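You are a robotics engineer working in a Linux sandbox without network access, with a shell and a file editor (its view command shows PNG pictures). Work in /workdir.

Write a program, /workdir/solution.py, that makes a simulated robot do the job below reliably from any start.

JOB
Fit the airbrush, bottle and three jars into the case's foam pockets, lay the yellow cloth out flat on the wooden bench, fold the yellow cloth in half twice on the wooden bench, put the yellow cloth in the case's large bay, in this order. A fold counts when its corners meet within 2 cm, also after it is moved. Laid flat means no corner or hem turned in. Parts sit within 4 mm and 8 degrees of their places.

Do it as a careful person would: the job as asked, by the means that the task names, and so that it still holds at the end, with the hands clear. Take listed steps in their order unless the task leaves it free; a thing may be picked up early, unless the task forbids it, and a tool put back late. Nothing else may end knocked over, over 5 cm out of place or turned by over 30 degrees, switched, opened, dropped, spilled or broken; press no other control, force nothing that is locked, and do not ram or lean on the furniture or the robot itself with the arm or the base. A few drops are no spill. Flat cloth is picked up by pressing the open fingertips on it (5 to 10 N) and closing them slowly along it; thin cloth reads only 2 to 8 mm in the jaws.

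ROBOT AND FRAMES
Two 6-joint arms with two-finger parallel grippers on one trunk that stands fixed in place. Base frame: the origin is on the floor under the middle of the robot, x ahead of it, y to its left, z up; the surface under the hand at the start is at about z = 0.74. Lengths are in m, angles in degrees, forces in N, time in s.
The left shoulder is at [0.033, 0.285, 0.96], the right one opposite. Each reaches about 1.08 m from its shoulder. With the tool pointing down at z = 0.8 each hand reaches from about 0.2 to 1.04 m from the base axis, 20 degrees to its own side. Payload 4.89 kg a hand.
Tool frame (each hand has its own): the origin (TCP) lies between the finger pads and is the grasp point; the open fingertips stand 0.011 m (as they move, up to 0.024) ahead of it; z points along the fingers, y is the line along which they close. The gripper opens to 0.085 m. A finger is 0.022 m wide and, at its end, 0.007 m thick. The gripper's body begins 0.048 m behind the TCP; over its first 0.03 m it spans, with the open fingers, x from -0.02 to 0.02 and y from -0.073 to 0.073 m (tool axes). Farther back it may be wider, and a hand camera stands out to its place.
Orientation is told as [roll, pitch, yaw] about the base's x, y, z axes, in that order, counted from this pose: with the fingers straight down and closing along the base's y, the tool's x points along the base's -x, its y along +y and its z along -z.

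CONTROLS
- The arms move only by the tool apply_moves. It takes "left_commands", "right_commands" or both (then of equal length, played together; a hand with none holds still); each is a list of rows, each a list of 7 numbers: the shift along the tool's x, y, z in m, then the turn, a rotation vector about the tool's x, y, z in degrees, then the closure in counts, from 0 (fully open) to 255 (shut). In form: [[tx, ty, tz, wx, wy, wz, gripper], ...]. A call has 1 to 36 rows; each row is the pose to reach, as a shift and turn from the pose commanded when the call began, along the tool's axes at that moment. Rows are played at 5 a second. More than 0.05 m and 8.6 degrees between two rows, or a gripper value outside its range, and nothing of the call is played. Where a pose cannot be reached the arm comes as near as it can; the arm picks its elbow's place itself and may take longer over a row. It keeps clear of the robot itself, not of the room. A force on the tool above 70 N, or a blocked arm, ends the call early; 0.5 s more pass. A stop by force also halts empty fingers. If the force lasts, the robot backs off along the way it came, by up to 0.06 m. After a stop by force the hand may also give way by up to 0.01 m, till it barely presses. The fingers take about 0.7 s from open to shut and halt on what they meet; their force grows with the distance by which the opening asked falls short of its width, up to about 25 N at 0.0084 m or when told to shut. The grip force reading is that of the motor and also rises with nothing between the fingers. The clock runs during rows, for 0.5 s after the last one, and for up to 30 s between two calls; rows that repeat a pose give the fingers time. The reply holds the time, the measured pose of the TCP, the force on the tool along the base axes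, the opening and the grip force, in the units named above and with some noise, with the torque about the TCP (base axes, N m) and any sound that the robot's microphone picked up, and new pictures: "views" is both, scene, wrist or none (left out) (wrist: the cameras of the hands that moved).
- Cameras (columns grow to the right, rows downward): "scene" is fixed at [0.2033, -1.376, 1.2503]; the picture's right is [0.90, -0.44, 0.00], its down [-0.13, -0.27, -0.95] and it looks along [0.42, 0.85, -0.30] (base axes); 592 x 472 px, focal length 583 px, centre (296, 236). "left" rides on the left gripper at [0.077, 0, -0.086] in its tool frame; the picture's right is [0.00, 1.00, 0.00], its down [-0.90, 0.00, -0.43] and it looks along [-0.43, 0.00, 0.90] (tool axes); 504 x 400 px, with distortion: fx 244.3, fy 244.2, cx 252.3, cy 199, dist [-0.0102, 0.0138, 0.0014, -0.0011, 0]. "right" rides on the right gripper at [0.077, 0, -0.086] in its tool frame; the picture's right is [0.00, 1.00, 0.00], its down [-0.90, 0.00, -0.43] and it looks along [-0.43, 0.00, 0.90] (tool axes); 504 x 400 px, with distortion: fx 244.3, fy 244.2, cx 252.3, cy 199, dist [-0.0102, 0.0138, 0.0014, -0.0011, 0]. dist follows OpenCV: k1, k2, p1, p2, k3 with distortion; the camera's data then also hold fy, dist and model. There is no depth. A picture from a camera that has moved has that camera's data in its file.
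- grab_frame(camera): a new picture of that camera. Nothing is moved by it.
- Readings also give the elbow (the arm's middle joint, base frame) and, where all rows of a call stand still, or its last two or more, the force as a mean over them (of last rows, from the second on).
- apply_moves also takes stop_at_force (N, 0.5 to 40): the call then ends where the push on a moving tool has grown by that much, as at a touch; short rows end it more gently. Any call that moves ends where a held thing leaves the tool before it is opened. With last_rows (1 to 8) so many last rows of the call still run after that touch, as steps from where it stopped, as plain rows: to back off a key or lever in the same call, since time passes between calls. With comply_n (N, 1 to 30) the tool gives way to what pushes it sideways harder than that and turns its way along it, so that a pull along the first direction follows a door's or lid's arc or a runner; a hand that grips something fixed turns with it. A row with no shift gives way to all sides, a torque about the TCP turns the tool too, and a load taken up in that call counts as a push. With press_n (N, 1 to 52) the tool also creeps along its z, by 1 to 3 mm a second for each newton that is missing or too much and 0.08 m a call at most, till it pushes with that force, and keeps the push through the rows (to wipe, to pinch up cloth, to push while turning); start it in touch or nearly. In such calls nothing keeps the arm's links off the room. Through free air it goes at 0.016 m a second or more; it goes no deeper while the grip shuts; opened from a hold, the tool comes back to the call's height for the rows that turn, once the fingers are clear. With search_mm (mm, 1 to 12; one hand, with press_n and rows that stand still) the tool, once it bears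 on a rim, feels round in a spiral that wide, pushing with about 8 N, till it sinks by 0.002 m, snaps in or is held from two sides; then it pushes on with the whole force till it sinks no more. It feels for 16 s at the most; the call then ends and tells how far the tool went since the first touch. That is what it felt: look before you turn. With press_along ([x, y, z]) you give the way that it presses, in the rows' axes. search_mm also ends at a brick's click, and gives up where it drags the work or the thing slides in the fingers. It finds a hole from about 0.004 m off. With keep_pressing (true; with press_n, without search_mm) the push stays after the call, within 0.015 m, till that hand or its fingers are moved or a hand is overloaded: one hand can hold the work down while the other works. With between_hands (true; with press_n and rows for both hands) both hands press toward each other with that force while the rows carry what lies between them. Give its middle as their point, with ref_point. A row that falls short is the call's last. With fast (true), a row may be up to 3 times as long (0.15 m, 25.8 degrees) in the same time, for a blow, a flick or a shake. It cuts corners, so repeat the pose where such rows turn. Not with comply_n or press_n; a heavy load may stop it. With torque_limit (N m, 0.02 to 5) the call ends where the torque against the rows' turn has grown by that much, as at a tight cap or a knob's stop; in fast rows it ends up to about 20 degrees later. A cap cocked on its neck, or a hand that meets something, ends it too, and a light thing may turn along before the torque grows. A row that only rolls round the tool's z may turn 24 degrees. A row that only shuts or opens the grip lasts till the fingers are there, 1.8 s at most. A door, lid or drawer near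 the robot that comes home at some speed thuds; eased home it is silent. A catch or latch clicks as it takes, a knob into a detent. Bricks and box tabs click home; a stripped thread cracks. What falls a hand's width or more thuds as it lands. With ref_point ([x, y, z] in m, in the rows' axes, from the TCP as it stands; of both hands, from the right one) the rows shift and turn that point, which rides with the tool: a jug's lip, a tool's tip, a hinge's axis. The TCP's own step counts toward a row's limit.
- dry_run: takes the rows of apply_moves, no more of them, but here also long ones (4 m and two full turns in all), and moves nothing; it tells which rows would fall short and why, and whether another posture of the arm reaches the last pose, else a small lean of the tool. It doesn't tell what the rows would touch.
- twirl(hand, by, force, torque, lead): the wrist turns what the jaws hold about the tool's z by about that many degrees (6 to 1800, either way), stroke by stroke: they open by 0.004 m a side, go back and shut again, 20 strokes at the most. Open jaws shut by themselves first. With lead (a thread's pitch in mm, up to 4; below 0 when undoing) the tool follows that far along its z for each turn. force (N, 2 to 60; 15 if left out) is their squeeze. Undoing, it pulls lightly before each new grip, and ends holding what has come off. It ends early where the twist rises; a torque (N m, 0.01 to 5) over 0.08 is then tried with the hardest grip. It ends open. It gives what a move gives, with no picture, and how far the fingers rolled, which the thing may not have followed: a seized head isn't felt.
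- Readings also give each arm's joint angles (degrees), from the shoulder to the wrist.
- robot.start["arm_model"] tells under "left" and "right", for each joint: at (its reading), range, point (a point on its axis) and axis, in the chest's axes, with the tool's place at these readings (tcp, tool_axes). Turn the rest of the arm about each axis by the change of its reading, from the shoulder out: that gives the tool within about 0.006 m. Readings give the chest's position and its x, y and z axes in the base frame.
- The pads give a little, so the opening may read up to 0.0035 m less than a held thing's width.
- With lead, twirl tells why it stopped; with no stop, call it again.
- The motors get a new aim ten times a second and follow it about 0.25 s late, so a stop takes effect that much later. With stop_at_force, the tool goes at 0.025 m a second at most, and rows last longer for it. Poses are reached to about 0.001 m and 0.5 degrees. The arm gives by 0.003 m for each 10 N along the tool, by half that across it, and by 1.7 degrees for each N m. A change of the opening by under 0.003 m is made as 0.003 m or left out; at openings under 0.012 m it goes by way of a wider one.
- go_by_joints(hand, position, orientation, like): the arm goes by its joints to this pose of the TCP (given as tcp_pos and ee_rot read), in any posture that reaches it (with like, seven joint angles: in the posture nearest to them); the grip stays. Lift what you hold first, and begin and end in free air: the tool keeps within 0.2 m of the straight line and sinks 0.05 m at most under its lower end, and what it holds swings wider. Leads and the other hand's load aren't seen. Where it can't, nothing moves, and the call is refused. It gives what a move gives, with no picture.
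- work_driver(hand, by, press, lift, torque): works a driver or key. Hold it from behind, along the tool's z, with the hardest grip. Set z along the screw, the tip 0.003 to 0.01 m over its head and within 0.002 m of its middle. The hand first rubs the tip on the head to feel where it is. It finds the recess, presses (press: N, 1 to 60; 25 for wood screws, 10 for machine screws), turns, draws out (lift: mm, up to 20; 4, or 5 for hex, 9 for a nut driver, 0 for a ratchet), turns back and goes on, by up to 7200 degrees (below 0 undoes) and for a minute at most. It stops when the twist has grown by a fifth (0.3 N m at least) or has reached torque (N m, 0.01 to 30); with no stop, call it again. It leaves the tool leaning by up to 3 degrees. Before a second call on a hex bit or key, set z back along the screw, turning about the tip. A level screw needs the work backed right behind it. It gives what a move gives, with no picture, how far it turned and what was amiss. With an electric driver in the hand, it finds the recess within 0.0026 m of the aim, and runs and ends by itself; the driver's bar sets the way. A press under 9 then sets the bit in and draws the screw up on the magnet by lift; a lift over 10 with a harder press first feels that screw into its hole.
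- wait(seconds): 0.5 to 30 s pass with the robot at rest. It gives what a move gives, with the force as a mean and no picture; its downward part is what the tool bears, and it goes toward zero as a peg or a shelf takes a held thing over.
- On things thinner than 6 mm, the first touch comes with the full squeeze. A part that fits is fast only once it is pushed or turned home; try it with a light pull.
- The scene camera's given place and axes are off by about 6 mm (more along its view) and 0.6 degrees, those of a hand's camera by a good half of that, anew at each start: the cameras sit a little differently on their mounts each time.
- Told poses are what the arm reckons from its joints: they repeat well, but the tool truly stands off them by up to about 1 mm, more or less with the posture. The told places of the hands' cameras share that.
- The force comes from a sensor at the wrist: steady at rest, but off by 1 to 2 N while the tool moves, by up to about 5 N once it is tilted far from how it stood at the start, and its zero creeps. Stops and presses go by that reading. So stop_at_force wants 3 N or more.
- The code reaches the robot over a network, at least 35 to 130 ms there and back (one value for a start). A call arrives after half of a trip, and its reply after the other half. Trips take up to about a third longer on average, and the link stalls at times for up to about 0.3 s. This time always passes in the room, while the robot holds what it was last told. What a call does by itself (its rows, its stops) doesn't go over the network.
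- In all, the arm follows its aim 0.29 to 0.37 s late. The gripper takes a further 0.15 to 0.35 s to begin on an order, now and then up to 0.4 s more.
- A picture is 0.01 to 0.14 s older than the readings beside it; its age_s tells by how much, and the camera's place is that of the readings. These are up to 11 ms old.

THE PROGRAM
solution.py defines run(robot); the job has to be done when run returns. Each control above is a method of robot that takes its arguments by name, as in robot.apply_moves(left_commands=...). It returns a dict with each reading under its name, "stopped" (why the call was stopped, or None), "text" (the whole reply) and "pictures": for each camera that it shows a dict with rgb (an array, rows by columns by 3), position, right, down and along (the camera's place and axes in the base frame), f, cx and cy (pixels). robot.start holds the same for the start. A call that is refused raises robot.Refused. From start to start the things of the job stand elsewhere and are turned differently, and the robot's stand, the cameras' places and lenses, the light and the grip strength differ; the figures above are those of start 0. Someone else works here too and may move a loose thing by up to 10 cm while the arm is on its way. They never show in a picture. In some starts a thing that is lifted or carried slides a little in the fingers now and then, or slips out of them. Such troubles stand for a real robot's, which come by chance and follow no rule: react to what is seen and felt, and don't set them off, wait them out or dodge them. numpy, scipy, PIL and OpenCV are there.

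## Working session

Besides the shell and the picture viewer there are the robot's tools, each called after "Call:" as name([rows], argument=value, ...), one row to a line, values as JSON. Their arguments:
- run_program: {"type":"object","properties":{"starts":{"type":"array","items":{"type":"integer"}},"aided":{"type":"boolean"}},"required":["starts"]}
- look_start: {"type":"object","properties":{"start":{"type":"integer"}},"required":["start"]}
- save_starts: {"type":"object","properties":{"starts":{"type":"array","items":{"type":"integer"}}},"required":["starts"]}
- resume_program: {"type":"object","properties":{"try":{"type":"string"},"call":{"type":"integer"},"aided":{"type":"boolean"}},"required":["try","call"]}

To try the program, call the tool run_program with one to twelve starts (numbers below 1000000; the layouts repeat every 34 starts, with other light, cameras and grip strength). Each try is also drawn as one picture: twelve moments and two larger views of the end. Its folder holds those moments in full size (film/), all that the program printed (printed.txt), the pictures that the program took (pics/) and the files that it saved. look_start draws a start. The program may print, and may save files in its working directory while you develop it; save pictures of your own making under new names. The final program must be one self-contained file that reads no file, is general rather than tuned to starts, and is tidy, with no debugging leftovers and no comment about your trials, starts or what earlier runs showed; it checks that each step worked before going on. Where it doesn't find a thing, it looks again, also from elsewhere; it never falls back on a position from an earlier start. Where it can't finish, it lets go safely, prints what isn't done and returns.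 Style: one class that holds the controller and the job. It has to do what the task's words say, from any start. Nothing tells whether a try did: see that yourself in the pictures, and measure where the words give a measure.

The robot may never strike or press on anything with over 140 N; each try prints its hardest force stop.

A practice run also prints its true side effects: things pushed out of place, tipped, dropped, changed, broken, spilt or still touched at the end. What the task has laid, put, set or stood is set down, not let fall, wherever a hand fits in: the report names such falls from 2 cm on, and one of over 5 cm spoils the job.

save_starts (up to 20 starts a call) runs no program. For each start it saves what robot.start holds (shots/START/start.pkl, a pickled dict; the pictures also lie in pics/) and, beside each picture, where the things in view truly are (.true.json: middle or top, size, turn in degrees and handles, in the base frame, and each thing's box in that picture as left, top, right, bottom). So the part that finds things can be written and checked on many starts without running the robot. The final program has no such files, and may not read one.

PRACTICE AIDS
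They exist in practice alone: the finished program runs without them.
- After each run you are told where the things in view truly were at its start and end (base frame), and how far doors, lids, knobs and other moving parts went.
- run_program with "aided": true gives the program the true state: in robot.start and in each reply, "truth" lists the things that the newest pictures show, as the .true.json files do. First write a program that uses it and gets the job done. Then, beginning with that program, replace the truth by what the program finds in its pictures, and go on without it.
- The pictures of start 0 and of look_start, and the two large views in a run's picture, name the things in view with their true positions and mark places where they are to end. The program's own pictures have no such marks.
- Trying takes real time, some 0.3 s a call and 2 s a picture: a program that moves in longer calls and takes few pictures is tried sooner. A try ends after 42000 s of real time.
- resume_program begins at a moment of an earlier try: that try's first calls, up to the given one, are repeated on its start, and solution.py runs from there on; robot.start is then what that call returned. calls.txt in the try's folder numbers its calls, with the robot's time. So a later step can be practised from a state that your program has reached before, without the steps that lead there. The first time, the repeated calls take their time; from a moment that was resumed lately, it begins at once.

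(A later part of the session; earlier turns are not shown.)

View /workdir/v/a.png

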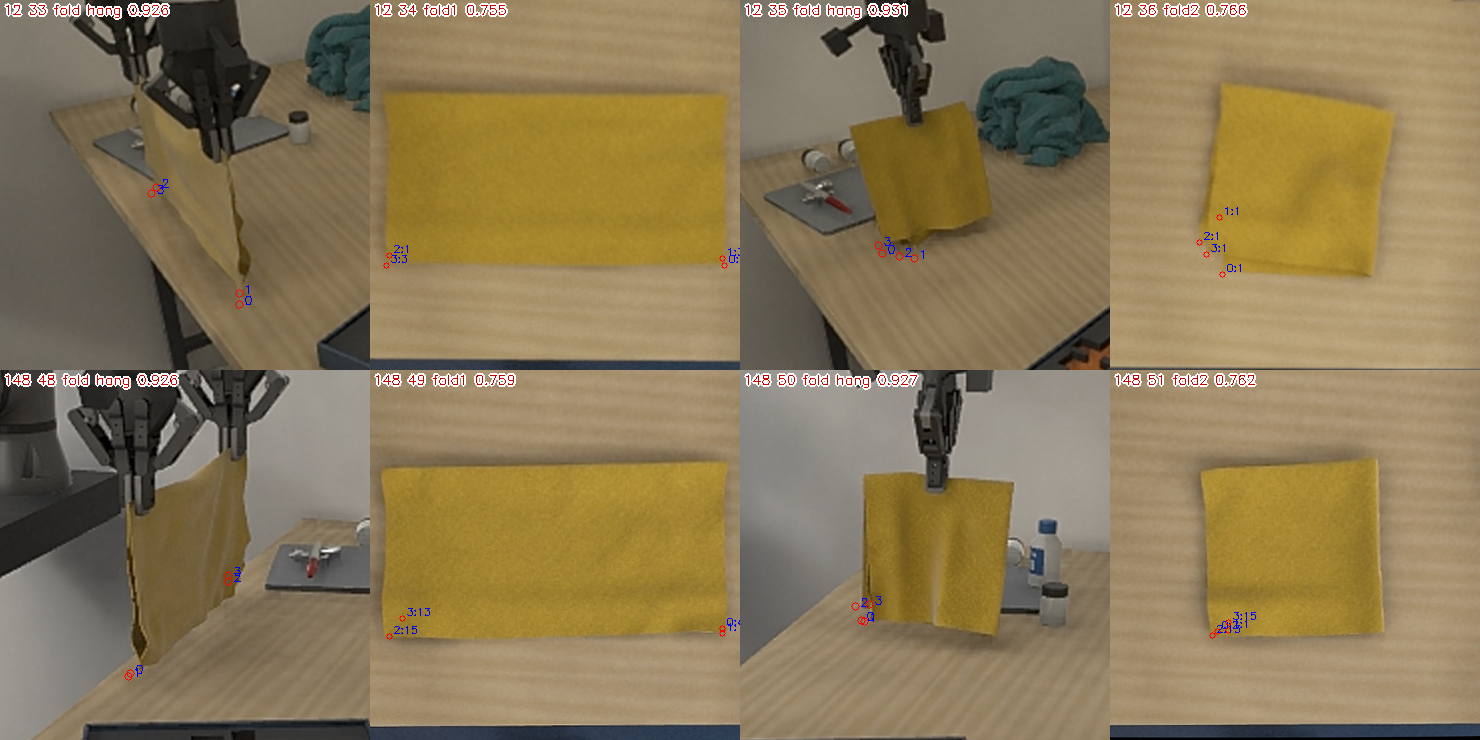

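```bash
cd /workdir; ls; ls src exp tools runs; wc -l src/*.py exp/*.py
```

```text
exp
pics
runs
shots
solution.py
src
start0
tools
v
exp:
c1.py
c2.py
c3.py
c4.py
c5.py
common.py
d1.py
p1.py

runs:
003_start0
004_start12
004_start16
005_start10
005_start12
005_start14
005_start16
005_start18
005_start20
005_start39
005_start5
006_start1
006_start12
006_start14
006_start16
006_start18
006_start20
006_start5
006_start8
007_start12
007_start16
007_start39
007_start46
007_start5
007_start50
008_start114
008_start12
008_start148
008_start38
008_start46
008_start6
008_start80
009_start0
009_start1
009_start10
009_start11
009_start2
009_start3
009_start4
009_start5
009_start6
009_start7
009_start8
009_start9
010_start0
010_start1
010_start2
010_start3
010_start5
010_start7
011_start0
011_start1
011_start13
011_start17
011_start2
011_start8

src:
00_head.py
05_camera.py
06_colour.py
07_edges.py
08_things.py
09_parts.py
09_shape.py
10_class.py
20_arm.py
30_motion.py
40_look.py
50_pack.py
60_space.py
70_air.py
75_lay.py
dev.py

tools:
build.py
dry.py
ed.py
fake.py
lib.py
mont.py
sheet.py
show.sh
t_cal.py
t_case.py
t_close.py
t_fing.py
t_ik.py
t_insp.py
t_plan.py
t_shape.py
t_space.py
t_survey.py
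t_wall.py
   136 src/00_head.py
    41 src/05_camera.py
   105 src/06_colour.py
    81 src/07_edges.py
   109 src/08_things.py
   222 src/09_parts.py
    56 src/09_shape.py
    20 src/10_class.py
    93 src/20_arm.py
   134 src/30_motion.py
    87 src/40_look.py
   316 src/50_pack.py
    16 src/60_space.py
   125 src/70_air.py
    97 src/75_lay.py
    83 src/dev.py
    37 exp/c1.py
    63 exp/c2.py
    35 exp/c3.py
    56 exp/c4.py
    61 exp/c5.py
    59 exp/common.py
    26 exp/d1.py
     2 exp/p1.py
  2060 total
```

```bash
cd /workdir; cat src/00_head.py src/05_camera.py src/06_colour.py src/09_shape.py
```

```text
"""Packs an airbrush kit into its case, then spreads, folds and stows the yellow cloth."""
import itertools
from types import SimpleNamespace as Record

import cv2
import numpy as np
from scipy import ndimage, optimize
from scipy.spatial.transform import Rotation

HANDS = ("left", "right")
OTHER = {"left": "right", "right": "left"}
UP = np.array([0.0, 0.0, 1.0])
TOOL_DOWN = np.diag([-1.0, 1.0, -1.0])
FULL_OPENING = 0.0853
CAMERA_PLACE = np.array([0.077, 0.0, -0.086])
HAND_BALLS = np.array([[0.08, 0, -0.095, 0.032], [0.05, 0, -0.125, 0.03], [0, 0.045, -0.06, 0.028],
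                       [0, -0.045, -0.06, 0.028], [0, 0.035, -0.01, 0.022], [0, -0.035, -0.01, 0.022],
                       [0, 0, 0.005, 0.02]])
FINGER_REACH = 0.0238
CLEAR_HEIGHT = 0.15
# Straight pieces of the open gripper's outline as its own camera sees it: one half, tool axes, mm.
GRIPPER_EDGES = np.array([[9.1, -43.1, 9.0, 9.2, -47.8, 9.1], [-10.9, -42.4, -25.7, -10.9, -42.5, 8.4],
                          [-9.1, -42.9, 11.0, 5.4, -42.8, 11.0], [-11.0, -45.4, -27.0, -11.0, -42.3, -27.0],
                          [17.2, -21.7, -58.7, 17.1, -29.1, -50.1], [11.0, -7.2, -49.7, 10.9, -13.6, -49.6],
                          [10.9, -0.6, -51.6, 10.6, -6.0, -50.0], [7.7, -55.1, -9.7, 7.7, -55.1, -24.6],
                          [8.4, -58.4, -32.6, 7.9, -65.3, -34.6]]).reshape(-1, 2, 3) / 1000

BENCH_SIZE = (0.79, 1.19)
BOARD_SIZE = (0.2, 0.24, 0.008)
MAP_STEP, SHAPE_STEP = 0.004, 0.0015
SURVEY_STOPS, SURVEY_HEIGHT = [(0.4, 0.36, -0.16), (0.56, 0.3, -0.24), (0.72, 0.36, -0.16)], 0.33

# The case in its own axes: the origin under its middle, the large bay toward +y.
CASE_SIZE = (0.2386, 0.3426, 0.0315)
BAY_MIDDLE, BAY_SIZE = np.array([0.0, 0.066, 0.004]), (0.232, 0.204)
FOAM_TOP, POCKET_FLOOR = 0.0245, 0.0135
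ROUND_POCKETS = [(0.0838, -0.0677, 0.0199), (0.0239, -0.0657, 0.0164), (-0.0319, -0.0657, 0.0164), (-0.0877, -0.0657, 0.0164)]
AIRBRUSH_POCKET = np.array([
    (-81.7, -138), (-81.7, -121.2), (-52.7, -121.2), (-52.7, -95.8), (-33.1, -95.8), (-33.1, -121.2), (-18.6, -121.2),
    (-18.6, -111.4), (-7, -111.4), (-7, -121.2), (3.1, -121.2), (3.1, -103.7), (30.8, -103.7), (30.8, -121.2),
    (71.8, -121.2), (71.8, -138), (30.8, -138), (30.8, -155.5), (3.1, -155.5), (3.1, -138), (-3, -138), (-3, -163.5),
    (-22.9, -163.5), (-22.9, -138)]) / 1000

CASE_SHARE = 0.32
PACK_STEPS = 26

CLOTH_SIDE = 0.33
HANG_HEIGHT = 0.52
HOLDS_CLOTH = 0.0007


class Trouble(Exception):
    """A step that can't be done."""


def unit(v):
    v = np.asarray(v, float)
    return v / max(np.linalg.norm(v), 1e-12)


def norm(v):
    return float(np.linalg.norm(v))


def wrap(degrees):
    return (degrees + 180.0) % 360.0 - 180.0


def turn(axis, degrees):
    return Rotation.from_rotvec(unit(axis) * degrees, degrees=True).as_matrix()


def tool(roll=0.0, pitch=0.0, yaw=0.0):
    """Tool axes (as columns) for an orientation as the robot tells it."""
    return Rotation.from_euler("xyz", [roll, pitch, yaw], degrees=True).as_matrix() @ TOOL_DOWN


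def heading(v):
    return float(np.degrees(np.arctan2(v[1], v[0])))


def toward(degrees):
    return np.array([np.cos(np.radians(degrees)), np.sin(np.radians(degrees)), 0.0])


def at_height(p, z):
    return np.array([p[0], p[1], z], float)


def finger_reach(opening):
    """How far the fingertips stand ahead of the TCP."""
    return float(np.interp(opening, [0, 0.02, 0.04, 0.055, 0.07, FULL_OPENING], [FINGER_REACH, 0.0237, 0.0225, 0.0202, 0.0165, 0.011]))


def angle_about(axis, a, b):
    """Angle from a to b round the axis."""
    a, b = a - axis * (a @ axis), b - axis * (b @ axis)
    return float(np.degrees(np.arctan2(axis @ np.cross(a, b), a @ b)))


def gap_between(balls, others):
    return float(np.min(np.linalg.norm(balls[:, None, :3] - others[None, :, :3], axis=2) - balls[:, 3:] - others[:, 3]))


def box_at(middle, yaw, size, top, rounding=0.0):
    return Record(middle=at_height(middle, 0), yaw=yaw, half=np.array(size[:2]) / 2 - rounding, top=top, rounding=rounding)


def outside(box, points):
    """Level distance of points from an upright box, below zero inside it."""
    local = np.abs((np.asarray(points)[..., :2] - box.middle[:2]) @ turn(UP, box.yaw)[:2, :2]) - box.half
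    return np.linalg.norm(np.maximum(local, 0), axis=-1) + np.minimum(local.max(axis=-1), 0) - box.rounding


def placed(frame, pose):
    """A pose that is given in a frame's axes, in the axes that the frame is given in."""
    return frame[0] + frame[1] @ pose[0], frame[1] @ pose[1]


def relative(frame, pose):
    return frame[1].T @ (pose[0] - frame[0]), frame[1].T @ pose[1]


def backed(pose, distance):
    """A tool pose, drawn back along the fingers."""
    return pose[0] - distance * pose[1][:, 2], pose[1]


def lifted(pose, height):
    return pose[0] + height * UP, pose[1]


def degrees_between(a, b):
    return float(np.degrees(np.arccos(np.clip(unit(a) @ unit(b), -1, 1))))


def project(view, points):
    """Pixels of points given in the base frame."""
    q = (np.asarray(points, float) - view.origin) @ view.axes
    depth = np.maximum(q[..., 2], 1e-3)
    x, y = np.clip(q[..., 0] / depth, -3, 3), np.clip(q[..., 1] / depth, -3, 3)
    k1, k2, p1, p2, k3 = view.dist
    r2 = x * x + y * y
    gain = 1 + r2 * (k1 + r2 * (k2 + r2 * k3))
    return np.stack([view.fx * (x * gain + 2 * p1 * x * y + p2 * (r2 + 2 * x * x)) + view.cx,
                     view.fy * (y * gain + p1 * (r2 + 2 * y * y) + 2 * p2 * x * y) + view.cy], axis=-1)


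def rays(view, pixels):
    """Unit directions, in the base frame, that pixels look along."""
    pixels = np.asarray(pixels, float)
    matrix = np.array([[view.fx, 0, view.cx], [0, view.fy, view.cy], [0, 0, 1]])
    flat = cv2.undistortPoints(pixels.reshape(-1, 1, 2), matrix, view.dist).reshape(-1, 2)
    d = np.c_[flat, np.ones(len(flat))] @ view.axes.T
    return (d / np.linalg.norm(d, axis=1, keepdims=True)).reshape(pixels.shape[:-1] + (3,))


def on_plane(view, pixels, z):
    d = rays(view, pixels)
    return view.origin + d * ((z - view.origin[2]) / np.minimum(d[..., 2:], -1e-3))


def meet(origins, directions):
    """The point nearest to several rays, and its mean distance from them."""
    across = [np.eye(3) - np.outer(d, d) for d in directions]
    point = np.linalg.lstsq(np.vstack(across), np.concatenate([a @ o for a, o in zip(across, origins)]), rcond=None)[0]
    return point, float(np.mean([norm(a @ (point - o)) for a, o in zip(across, origins)]))


def as_view(picture):
    axes = np.column_stack([picture["right"], picture["down"], picture["along"]])
    return Record(rgb=np.ascontiguousarray(picture["rgb"]), origin=np.array(picture["position"], float),
                  axes=Rotation.from_matrix(axes).as_matrix(), fx=picture["f"], fy=picture.get("fy", picture["f"]),
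                  cx=picture["cx"], cy=picture["cy"], dist=np.array(picture.get("dist", np.zeros(5)), float),
                  seen=np.ones(picture["rgb"].shape[:2], bool))


def tints(view):
    """A view's red and blue tints and its brightness."""
    soft = cv2.GaussianBlur(view.rgb.astype(np.float32), (0, 0), 0.8) + 2
    return np.log(soft[..., 0] / soft[..., 1]), np.log(soft[..., 2] / soft[..., 1]), soft[..., 1]


def wood_colour(views, top):
    """The commonest colour in the middle of the bench, as one camera's views show it."""
    points = np.mgrid[0.47:1.0:0.005, -0.35:0.52:0.005, top:top + 1].reshape(3, -1).T
    found = []
    for view in views:
        pixels = project(view, points)
        found.append(np.column_stack([sample(image, pixels[sample(view.seen, pixels) > 0.99]) for image in tints(view)]))
    found = np.vstack(found)
    found = found[found[:, 2] > 0.6 * np.percentile(found[:, 2], 85)]
    like = lambda colour: (np.abs(found[:, :2] - colour[:2]) < [0.06, 0.1]).all(axis=1)
    return np.median(found[max(map(like, found[::1 + len(found) // 60]), key=np.sum)], axis=0)


def add_colours(view, wood):
    """Gives a view its brightness and its red and blue tints, all counted from those of the wood."""
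    red, blue, light = tints(view)
    view.red, view.blue = red - wood[0], blue - wood[1]
    woody = tinted(view, "wood") > 0.7
    view.exposure = float(np.median(light[woody])) if woody.sum() > 5000 else wood[2]
    view.light = light / view.exposure
    return view


def tinted(view, name):
    """How well each pixel has a tint, from 0 to 1."""
    red, blue, red_spread, blue_spread = {
        "wood": (0, 0, 0.08, 0.15), "grey": (-0.14, 0.27, 0.12, 0.17), "blue": (-0.7, 0.73, 0.38, 0.32),
        "red": (1.3, 0.05, 0.75, 0.4), "orange": (0.48, -0.5, 0.27, 0.42), "case": (-0.3, 0.47, 0.16, 0.16),
        "teal": (-0.62, 0.3, 0.33, 0.15)}[name]
    return np.exp(-(((view.red - red) / red_spread) ** 2 + ((view.blue - blue) / blue_spread) ** 2) ** 2)


def hide(view, bodies):
    """Marks what convex bodies, each given by its corners, cover in a view."""
    cover = np.zeros(view.seen.shape, np.uint8)
    for corners in bodies:
        if np.min((corners - view.origin) @ view.axes[:, 2]) > 0.01:
            cv2.fillConvexPoly(cover, cv2.convexHull(np.clip(project(view, corners), -3000, 3000).astype(np.int32)), 1)
    view.seen &= cover == 0


def gripper_bodies(opening):
    """The gripper as convex bodies in tool axes, a little larger than it is."""
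    half, ahead = max(opening, 0) / 2, finger_reach(opening)
    block = lambda x, ys, zs: np.array(list(itertools.product((-x, x), ys, zs)))
    pad = block(0.0125, (half - 0.0015, half + 0.0145), (ahead - 0.04, ahead + 0.0015))
    link = np.vstack([block(0.021, (half + 0.002, half + 0.034), (ahead - 0.05, ahead - 0.042)), block(0.021, (0.004, 0.05), (-0.068,))])
    palm = np.vstack([block(0.013, (-0.016, 0.016), (-0.048,)), block(0.03, (-0.03, 0.03), (-0.066,))])
    return [palm] + [body * [1, side, 1] for body in (pad, link) for side in (1, -1)]


def finger_points(opening):
    """Points spread over the fingers and their links, in tool axes."""
    sections = [(0, 0.011, 0.007), (0.012, 0.011, 0.009), (0.025, 0.011, 0.013), (0.036, 0.011, 0.016), (0.046, 0.019, 0.03), (0.06, 0.019, 0.033)]
    return np.array([(x, side * (opening / 2 + y), finger_reach(opening) - back) for back, wide, thick in sections
                     for x in (-wide, 0, wide) for y in (0, thick / 2, thick) for side in (1, -1)])


def disc(radius):
    return cv2.getStructuringElement(cv2.MORPH_ELLIPSE, (2 * radius + 1, 2 * radius + 1))


def opened(mask, radius):
    return cv2.morphologyEx(mask.astype(np.uint8), cv2.MORPH_OPEN, disc(radius)) > 0


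def closed(mask, radius):
    return cv2.morphologyEx(mask.astype(np.uint8), cv2.MORPH_CLOSE, disc(radius)) > 0


def grown(mask, radius):
    return cv2.dilate(mask.astype(np.uint8), disc(radius)) > 0


def patches(mask, least):
    """The mask's connected patches of at least so many pixels, the largest first."""
    count, labels, stats, _ = cv2.connectedComponentsWithStats(mask.astype(np.uint8))
    order = sorted(range(1, count), key=lambda k: -stats[k, cv2.CC_STAT_AREA])
    return [labels == k for k in order if stats[k, cv2.CC_STAT_AREA] >= least]


def sample(image, pixels, outside=0.0):
    """The image's values at pixel positions of any shape."""
    pixels = np.asarray(pixels)
    return ndimage.map_coordinates(np.asarray(image, np.float32), [pixels[..., 1], pixels[..., 0]], order=1, cval=outside)


def yellow(view):
    """Mask of the yellow cloth."""
    hue = (view.red > -0.2) & (view.red < 0.1 - 0.2 * view.blue) & (view.red < 0.26)
    sure = opened(hue & (view.blue < -0.45) & (view.light > 0.25), 2)
    likely = opened(hue & (view.blue < -0.24) & (view.light > 0.06), 1)
    mask = np.zeros_like(likely)
    for patch in patches(likely, 40):
        if (patch & sure).sum() > 0.1 * patch.sum():
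            mask |= patch
    return ndimage.binary_fill_holes(closed(mask, 3))


def yellowness(view):
    """How much of each pixel the yellow cloth fills, from 0 to 1."""
    mask, pale = yellow(view) & view.seen, 1 - np.exp(view.blue)
    if mask.sum() < 100:
        return np.zeros(mask.shape)
    return np.maximum(np.clip(pale / np.median(pale[mask]), 0, 1) * grown(mask, 2), ~grown(~mask, 2))


def cloth_shape(views, z, around, reach=0.33):
    """The cloth's outline on a level, near a place; None where the views don't show it.

    The rim's points are in order; those that border on what is hidden aren't sure."""
    grid = np.stack(np.mgrid[-reach:reach:SHAPE_STEP, -reach:reach:SHAPE_STEP, 0:1], axis=-1)[:, :, 0] + at_height(around, 0)
    level = from_above(views, yellowness, z, grid)
    found = patches(np.nan_to_num(level) > 0.5, 0.001 / SHAPE_STEP ** 2)
    if not found:
        return None
    mask = ndimage.binary_fill_holes(found[0])
    column, row = max(cv2.findContours(mask.astype(np.uint8), cv2.RETR_EXTERNAL, cv2.CHAIN_APPROX_NONE)[0], key=len)[:, 0].T
    hidden = grown(np.pad(np.isnan(level), 1, constant_values=True), 3)[1:-1, 1:-1]
    rim = ndimage.gaussian_filter1d(grid[row, column], 0.8, axis=0, mode="wrap")
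    return Record(rim=rim, sure=~hidden[row, column], inner=grid[mask], middle=grid[mask].mean(axis=0), area=mask.sum() * SHAPE_STEP ** 2)


def tips(shape):
    """The outline's pointed places: each with its direction, its angle, and how straight its two sides are."""
    rim, count = shape.rim, len(shape.rim)
    near, far = (int(length / SHAPE_STEP / 1.1) for length in (0.008, 0.04))
    before, after = np.roll(rim, far, axis=0) - rim, np.roll(rim, -far, axis=0) - rim
    bulge = np.cross(before, after)[:, 2] * np.sign(np.cross(rim - shape.middle, before)[:, 2].sum())
    angle = np.degrees(np.arctan2(bulge, (before * after).sum(axis=1))) % 360
    found = []
    for k in np.flatnonzero((angle < 135) & (angle == ndimage.minimum_filter1d(angle, 2 * far + 1, mode="wrap")) & shape.sure):
        sides = [rim[(k + way * np.arange(near, far + near)) % count] for way in (-1, 1)]
        ways = [unit(side[-4:].mean(axis=0) - side[:4].mean(axis=0)) for side in sides]
        crooked = max(np.abs(np.cross(side - side.mean(axis=0), way)[:, 2]).max() for side, way in zip(sides, ways))
        crossing = meet([side.mean(axis=0) for side in sides], ways)[0]
        blunt = float(np.linalg.norm(rim - crossing, axis=1).min())
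        found.append(Record(p=crossing if blunt < 0.008 else rim[k], out=-unit(ways[0] + ways[1]), angle=degrees_between(*ways),
                            flaw=blunt + 2 * crooked))
    return found


def bounds(shape):
    """The rectangle that the outline follows best: its middle, axes and size, and how far the outline strays from it."""
    points = shape.rim[shape.sure]
    middle, size, yaw = cv2.minAreaRect((1000 * shape.rim[:, :2]).astype(np.float32))
    box = lambda x: box_at(x[:2], x[2], x[3:], 0)
    x = optimize.least_squares(lambda x: outside(box(x), points), [*np.divide(middle, 1000), yaw, *np.divide(size, 1000)],
                               loss="soft_l1", f_scale=0.001, x_scale=[1, 1, 300, 1, 1]).x
    axes, strays = turn(UP, x[2]), outside(box(x), points)
    corners = at_height(x, 0) + np.array([(1, 1, 0), (-1, 1, 0), (-1, -1, 0), (1, -1, 0)]) * [x[3], x[4], 0] / 2 @ axes.T
    return Record(middle=at_height(x, 0), axes=axes, size=x[3:] + SHAPE_STEP, corners=corners, excess=float(strays.max()), lack=float(-strays.min()),
                  blunt=np.linalg.norm(points - corners[:, None], axis=2).min(axis=1))
```

```bash
cd /workdir; cat src/10_class.py src/20_arm.py src/30_motion.py
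```

```text
class Job:
    """The robot's controller and the job that it does."""

    def __init__(self, robot):
        self.robot = robot
        self.reading = dict(robot.start)
        self.closure = {hand: 0 for hand in HANDS}
        self.mount = {camera: np.zeros(6) for camera in HANDS + ("scene",)}
        self.wood = {}
        self.top = 0.74
        self.bench = Record(near=-9.0, far=9.0, right=-9.0, left=9.0)
        self.boxes = {}
        self.heap = None
        self.case = None
        self.parts = []
        self.packed = set()
        self.arms = {}
        for hand in HANDS:
            self.measure_arm(hand)

    # ------------------------------------------------------------------ arm geometry

    def measure_arm(self, hand):
        model = self.robot.start["arm_model"][hand]
        chest = np.array(self.robot.start["chest position"])
        real = [0, 1, 3, 4, 5, 6]
        point = np.array(model["point"])[real] + chest
        axis = np.array(model["axis"])[real]
        tcp, axes = np.array(model["tcp"]) + chest, np.array(model["tool_axes"]).T
        across = unit(axis[1] * [1, 1, 0])
        ahead = np.cross(across, UP)
        in_plane = lambda v: np.hypot(v @ ahead, v[2])
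        arm = Record(base=point[0], side=float((point[4] - point[0]) @ across),
                     upper=in_plane(point[2] - point[1]), fore=in_plane(point[3] - point[2]),
                     wrist=abs((point[5] - point[4]) @ axis[4]), hand=float((tcp - point[4]) @ axes[:, 2]),
                     limits=np.array(model["range"])[real], zero=np.zeros(6),
                     sign=np.sign([axis[0][2], 1, 1, axis[3] @ across, axis[4] @ ahead, axis[5] @ axes[:, 2]]))
        self.arms[hand] = arm
        arm.zero = np.array(model["at"])[real] - self.posture(hand, tcp, axes, wrapped=False).joints

    def posture(self, hand, p, R, wrapped=True):
        """Elbow-up joint angles and link ends for a tool pose; None where it is out of reach."""
        arm = self.arms[hand]
        z = R[:, 2]
        centre = p - arm.hand * z
        span = norm((centre - arm.base)[:2])
        if span < abs(arm.side) + 0.08:
            return None
        swing = heading(centre - arm.base) - np.degrees(np.arcsin(arm.side / span))
        ahead, across = toward(swing), toward(swing + 90)
        link = unit(np.cross(z, across))
        wrist = centre - arm.wrist * link - arm.side * across
        out, rise = (wrist - arm.base) @ ahead, wrist[2] - arm.base[2]
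        cos_bend = (out ** 2 + rise ** 2 - arm.upper ** 2 - arm.fore ** 2) / (2 * arm.upper * arm.fore)
        if abs(cos_bend) > 1:
            return None
        bend = np.arccos(cos_bend)
        lift = np.arctan2(rise, out) + np.arctan2(arm.fore * np.sin(bend), arm.upper + arm.fore * cos_bend)
        elbow = arm.base + arm.upper * (np.cos(lift) * ahead + np.sin(lift) * UP)
        dip = angle_about(across, ahead, link) + np.degrees(lift - bend)
        joints = arm.zero + arm.sign * [swing, -np.degrees(lift), np.degrees(bend), dip,
                                        angle_about(link, np.cross(across, link), z),
                                        angle_about(z, link, -R[:, 0])]
        if wrapped:
            middle = arm.limits.mean(axis=1)
            joints = middle + wrap(joints - middle)
        return Record(joints=joints, elbow=elbow, wrist=wrist, knuckle=centre - arm.wrist * link, centre=centre,
                      across=across, link=link)

    def outline(self, hand, p, R, margin=4.0):
        """The arm at a pose as balls (x, y, z, radius), from the shoulder out; None where the pose is awkward."""
        arm, q = self.arms[hand], self.posture(hand, p, R)
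        if q is None or np.any(q.joints < arm.limits[:, 0] + margin) or np.any(q.joints > arm.limits[:, 1] - margin):
            return None
        if q.joints[2] < 2 + 3 * margin or abs(q.joints[4] - 90) > 72:
            return None
        side, z = arm.side * q.across, R[:, 2]
        links = [(arm.base + side, q.elbow + side, 0.06, 5), (q.elbow, q.wrist, 0.055, 7),
                 (q.wrist, q.knuckle, 0.05, 3), (q.knuckle - 0.015 * q.link, q.centre, 0.048, 3),
                 (q.centre - 0.015 * z, p - 0.09 * z, 0.047, 5)]
        balls = [np.c_[np.linspace(a, b, count), np.full(count, radius)] for a, b, radius, count in links]
        return np.vstack(balls + [np.c_[p + HAND_BALLS[:, :3] @ R.T, HAND_BALLS[:, 3]]])

    def room(self, hand, p, R, margin=4.0):
        """Clearance of the arm from the bench, what stands on it, the walls and the robot; -1 if out of reach."""
        balls = self.outline(hand, p, R, margin)
        if balls is None:
            return -1.0
        x, y, z, radius = balls[8:-3].T
        gaps = [z - self.top, np.maximum(x - 0.15, z - 0.9), self.bench.left - y, self.bench.far - x]
        gaps += [np.hypot(np.maximum(outside(box, balls[8:-3]), 0), np.maximum(z - box.top, 0)) for box in self.boxes.values()]
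        upper_arm, wrist = balls[:4], balls[15:]
        return float(min(np.min(np.array(gaps) - radius), gap_between(upper_arm, wrist)))

    def apart(self, poses):
        """Clearance between the two arms; a hand that isn't named stays where it is."""
        balls = [self.outline(hand, *poses.get(hand, self.pose(hand)), margin=-2.0) for hand in HANDS]
        return -1.0 if balls[0] is None or balls[1] is None else gap_between(*balls)

    def leeway(self, rows):
        """The least clearance of any kind along planned rows; -1 where a wrist would have to unwind."""
        total = len(next(iter(rows.values())))
        least, rolls = 1.0, None
        for k in sorted({*range(0, total, 1 + total // 12), total - 1}):
            poses = {hand: rows[hand][k] for hand in rows}
            least = min(least, self.apart(poses), *(self.room(hand, *poses[hand], margin=2.0) for hand in poses))
            if least <= -1:
                break
            before, rolls = rolls, np.array([self.posture(hand, *poses[hand]).joints[5] for hand in poses])
            if before is not None and np.abs(rolls - before).max() > 180:
                return -1.0
        return least

    # ------------------------------------------------------------------ motion

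    def pose(self, hand):
        return np.array(self.reading[hand + "_tcp_pos"], float), tool(*self.reading[hand + "_ee_rot"])

    def opening(self, hand):
        return float(self.reading[hand + "_gripper_width"])

    def force(self, hand):
        return np.array(self.reading[hand + "_ft_force"], float)

    def between(self, hand, start, end):
        """The straight way from one pose to another, rolling the wrist the way that its range allows."""
        (p0, R0), (p1, R1) = start, end
        local = R0.T @ R1
        axis = np.cross(UP, local[:, 2])
        swing = unit(axis) * np.degrees(np.arctan2(norm(axis), local[2, 2]))
        twist = heading((Rotation.from_rotvec(-swing, degrees=True).as_matrix() @ local)[:, 0])
        place = lambda t, roll: (p0 + t * (p1 - p0),
                                 R0 @ Rotation.from_rotvec(t * swing, degrees=True).as_matrix() @ turn(UP, t * roll))
        postures = [self.posture(hand, *place(t, twist)) for t in np.linspace(0, 1, 9)]
        rolls = np.array([q.joints[5] for q in postures if q is not None])
        if len(rolls) > 1:
            extra = (rolls[-1] - rolls[0]) - wrap(np.diff(rolls)).sum()
            twist += 360.0 * round(extra / 360.0) * self.arms[hand].sign[5]
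        return (lambda t: place(t, twist)), norm(p1 - p0), norm(swing), abs(twist)

    def plan(self, targets, speed, turn_speed=38.0):
        """Poses, row by row, that take the hands through their waypoints together, easing in and out."""
        legs = {}
        for hand, points in targets.items():
            points = [self.pose(hand)] + list(points)
            legs[hand] = [self.between(hand, a, b) for a, b in zip(points, points[1:])]
        count = max(len(leg) for leg in legs.values())
        lasts = [max(max(leg[k][1] / speed, np.hypot(leg[k][2], leg[k][3]) / turn_speed, 1e-4)
                     for leg in legs.values() if k < len(leg)) for k in range(count)]
        ends = np.concatenate([[0], np.cumsum(lasts)])
        steps = int(np.ceil(ends[-1] * 5))
        pace = np.array([0.5] + [1.0] * (steps - 1) + [0.5, 0.15]) if steps > 1 else np.array([0.8, 0.2])
        rows = {hand: [] for hand in targets}
        for moment in np.cumsum(pace) / pace.sum() * ends[-1]:
            k = int(min(np.searchsorted(ends, moment, side="right") - 1, count - 1))
            for hand, leg in legs.items():
                rows[hand].append(leg[k][0](min((moment - ends[k]) / lasts[k], 1.0)) if k < len(leg) else leg[-1][0](1.0))
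        return rows

    def play(self, poses, closures=None, **options):
        """Plays rows of absolute poses; True where all of them were played."""
        total = len(next(iter(poses.values())))
        calls = int(np.ceil(total / 36))
        origin = {hand: self.pose(hand) for hand in poses}
        for chunk in np.array_split(np.arange(total), calls):
            commands = {}
            for hand, rows in poses.items():
                p0, R0 = origin[hand]
                grips = (closures or {}).get(hand) or [self.closure[hand]] * total
                commands[hand + "_commands"] = [
                    [*map(float, R0.T @ (rows[k][0] - p0)),
                     *map(float, Rotation.from_matrix(R0.T @ rows[k][1]).as_rotvec(degrees=True)), int(grips[k])]
                    for k in chunk]
                origin[hand] = rows[chunk[-1]]
                self.closure[hand] = int(grips[chunk[-1]])
            reply = self.robot.apply_moves(**commands, **options)
            self.reading.update(reply)
            if reply["stopped"] or "out of reach" in reply["text"]:
                return False
        return True

    def move(self, targets, speed=0.22, opening=None, turn_speed=38.0, **options):
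        """Takes each hand in targets through its list of poses; the jaws go to the opening on the way."""
        if opening is not None:
            for hand in targets:
                self.closure[hand] = self.counts(opening)
        return self.play(self.plan(targets, speed, turn_speed), **options)

    def hurry(self, targets, **options):
        """A brisk move, for empty hands in free air."""
        return self.move(targets, speed=0.38, turn_speed=70.0, fast=True, **options)

    def travel(self, goals, brisk=False, **options):
        """Takes the hands to their goals by the first of a few ways that keeps clear of everything."""
        raised = lambda pose, z: (at_height(pose[0], max(pose[0][2], self.top + z)), pose[1])
        ways = [[{hand: [goal] for hand, goal in goals.items()}]]
        for z in (0.18, 0.3):
            ways.append([{hand: [raised(self.pose(hand), z), raised(goal, z), goal] for hand, goal in goals.items()}])
        ways.append([{hand: [raised(self.pose(hand), 0.18), self.park(hand), raised(goal, 0.18), goal]
                      for hand, goal in goals.items()}])
        best = None
        for way in ways:
            least = self.leeway(self.plan(way[0], 0.22))
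            if best is None or least > best[0] + 0.003:
                best = (least, way[0])
            if least > 0.012:
                break
        return self.hurry(best[1], **options) if brisk else self.move(best[1], **options)

    def park(self, hand):
        x, y, yaw = {"left": (0.42, 0.42, -45), "right": (0.4, -0.56, 20)}[hand]
        return np.array([x, y, self.top + 0.28]), tool(yaw=yaw)

    def come(self, hand, pose, opening):
        """Brings an empty hand to a pose from above, with the other one parked."""
        self.rise([hand])
        self.closure[hand] = self.counts(opening)
        over = at_height(pose[0], max(pose[0][2], self.top + CLEAR_HEIGHT)), pose[1]
        self.travel({hand: over, OTHER[hand]: self.park(OTHER[hand])}, brisk=True)
        return over[0][2] < pose[0][2] + 0.001 or self.move({hand: [pose]}, speed=0.08)

    def rise(self, hands):
        """Takes hands straight up, till they are clear of all that is on the bench."""
        low = [hand for hand in hands if self.pose(hand)[0][2] < self.top + CLEAR_HEIGHT - 0.005]
        if low:
            self.move({hand: [(at_height(self.pose(hand)[0], self.top + CLEAR_HEIGHT), self.pose(hand)[1])] for hand in low}, speed=0.15)

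    def go(self, hand, p=None, R=None, **options):
        here, axes = self.pose(hand)
        return self.move({hand: [(here if p is None else np.asarray(p, float), axes if R is None else R)]}, **options)

    def shift(self, hands, by, **options):
        return self.move({hand: [(self.pose(hand)[0] + by, self.pose(hand)[1])] for hand in hands}, **options)

    @staticmethod
    def counts(opening):
        return int(round(np.clip(255 * (1 - opening / FULL_OPENING), 0, 255)))

    def jaws(self, hands, opening, rows=1, **options):
        """Takes the jaws to an opening, over so many rows."""
        closures = {hand: [round(c) for c in np.linspace(self.closure[hand], self.counts(opening), rows + 1)[1:]]
                    for hand in hands}
        return self.play({hand: [self.pose(hand)] * rows for hand in hands}, closures, **options)

    def rest(self, seconds=0.5):
        self.reading.update(self.robot.wait(seconds=seconds))
```

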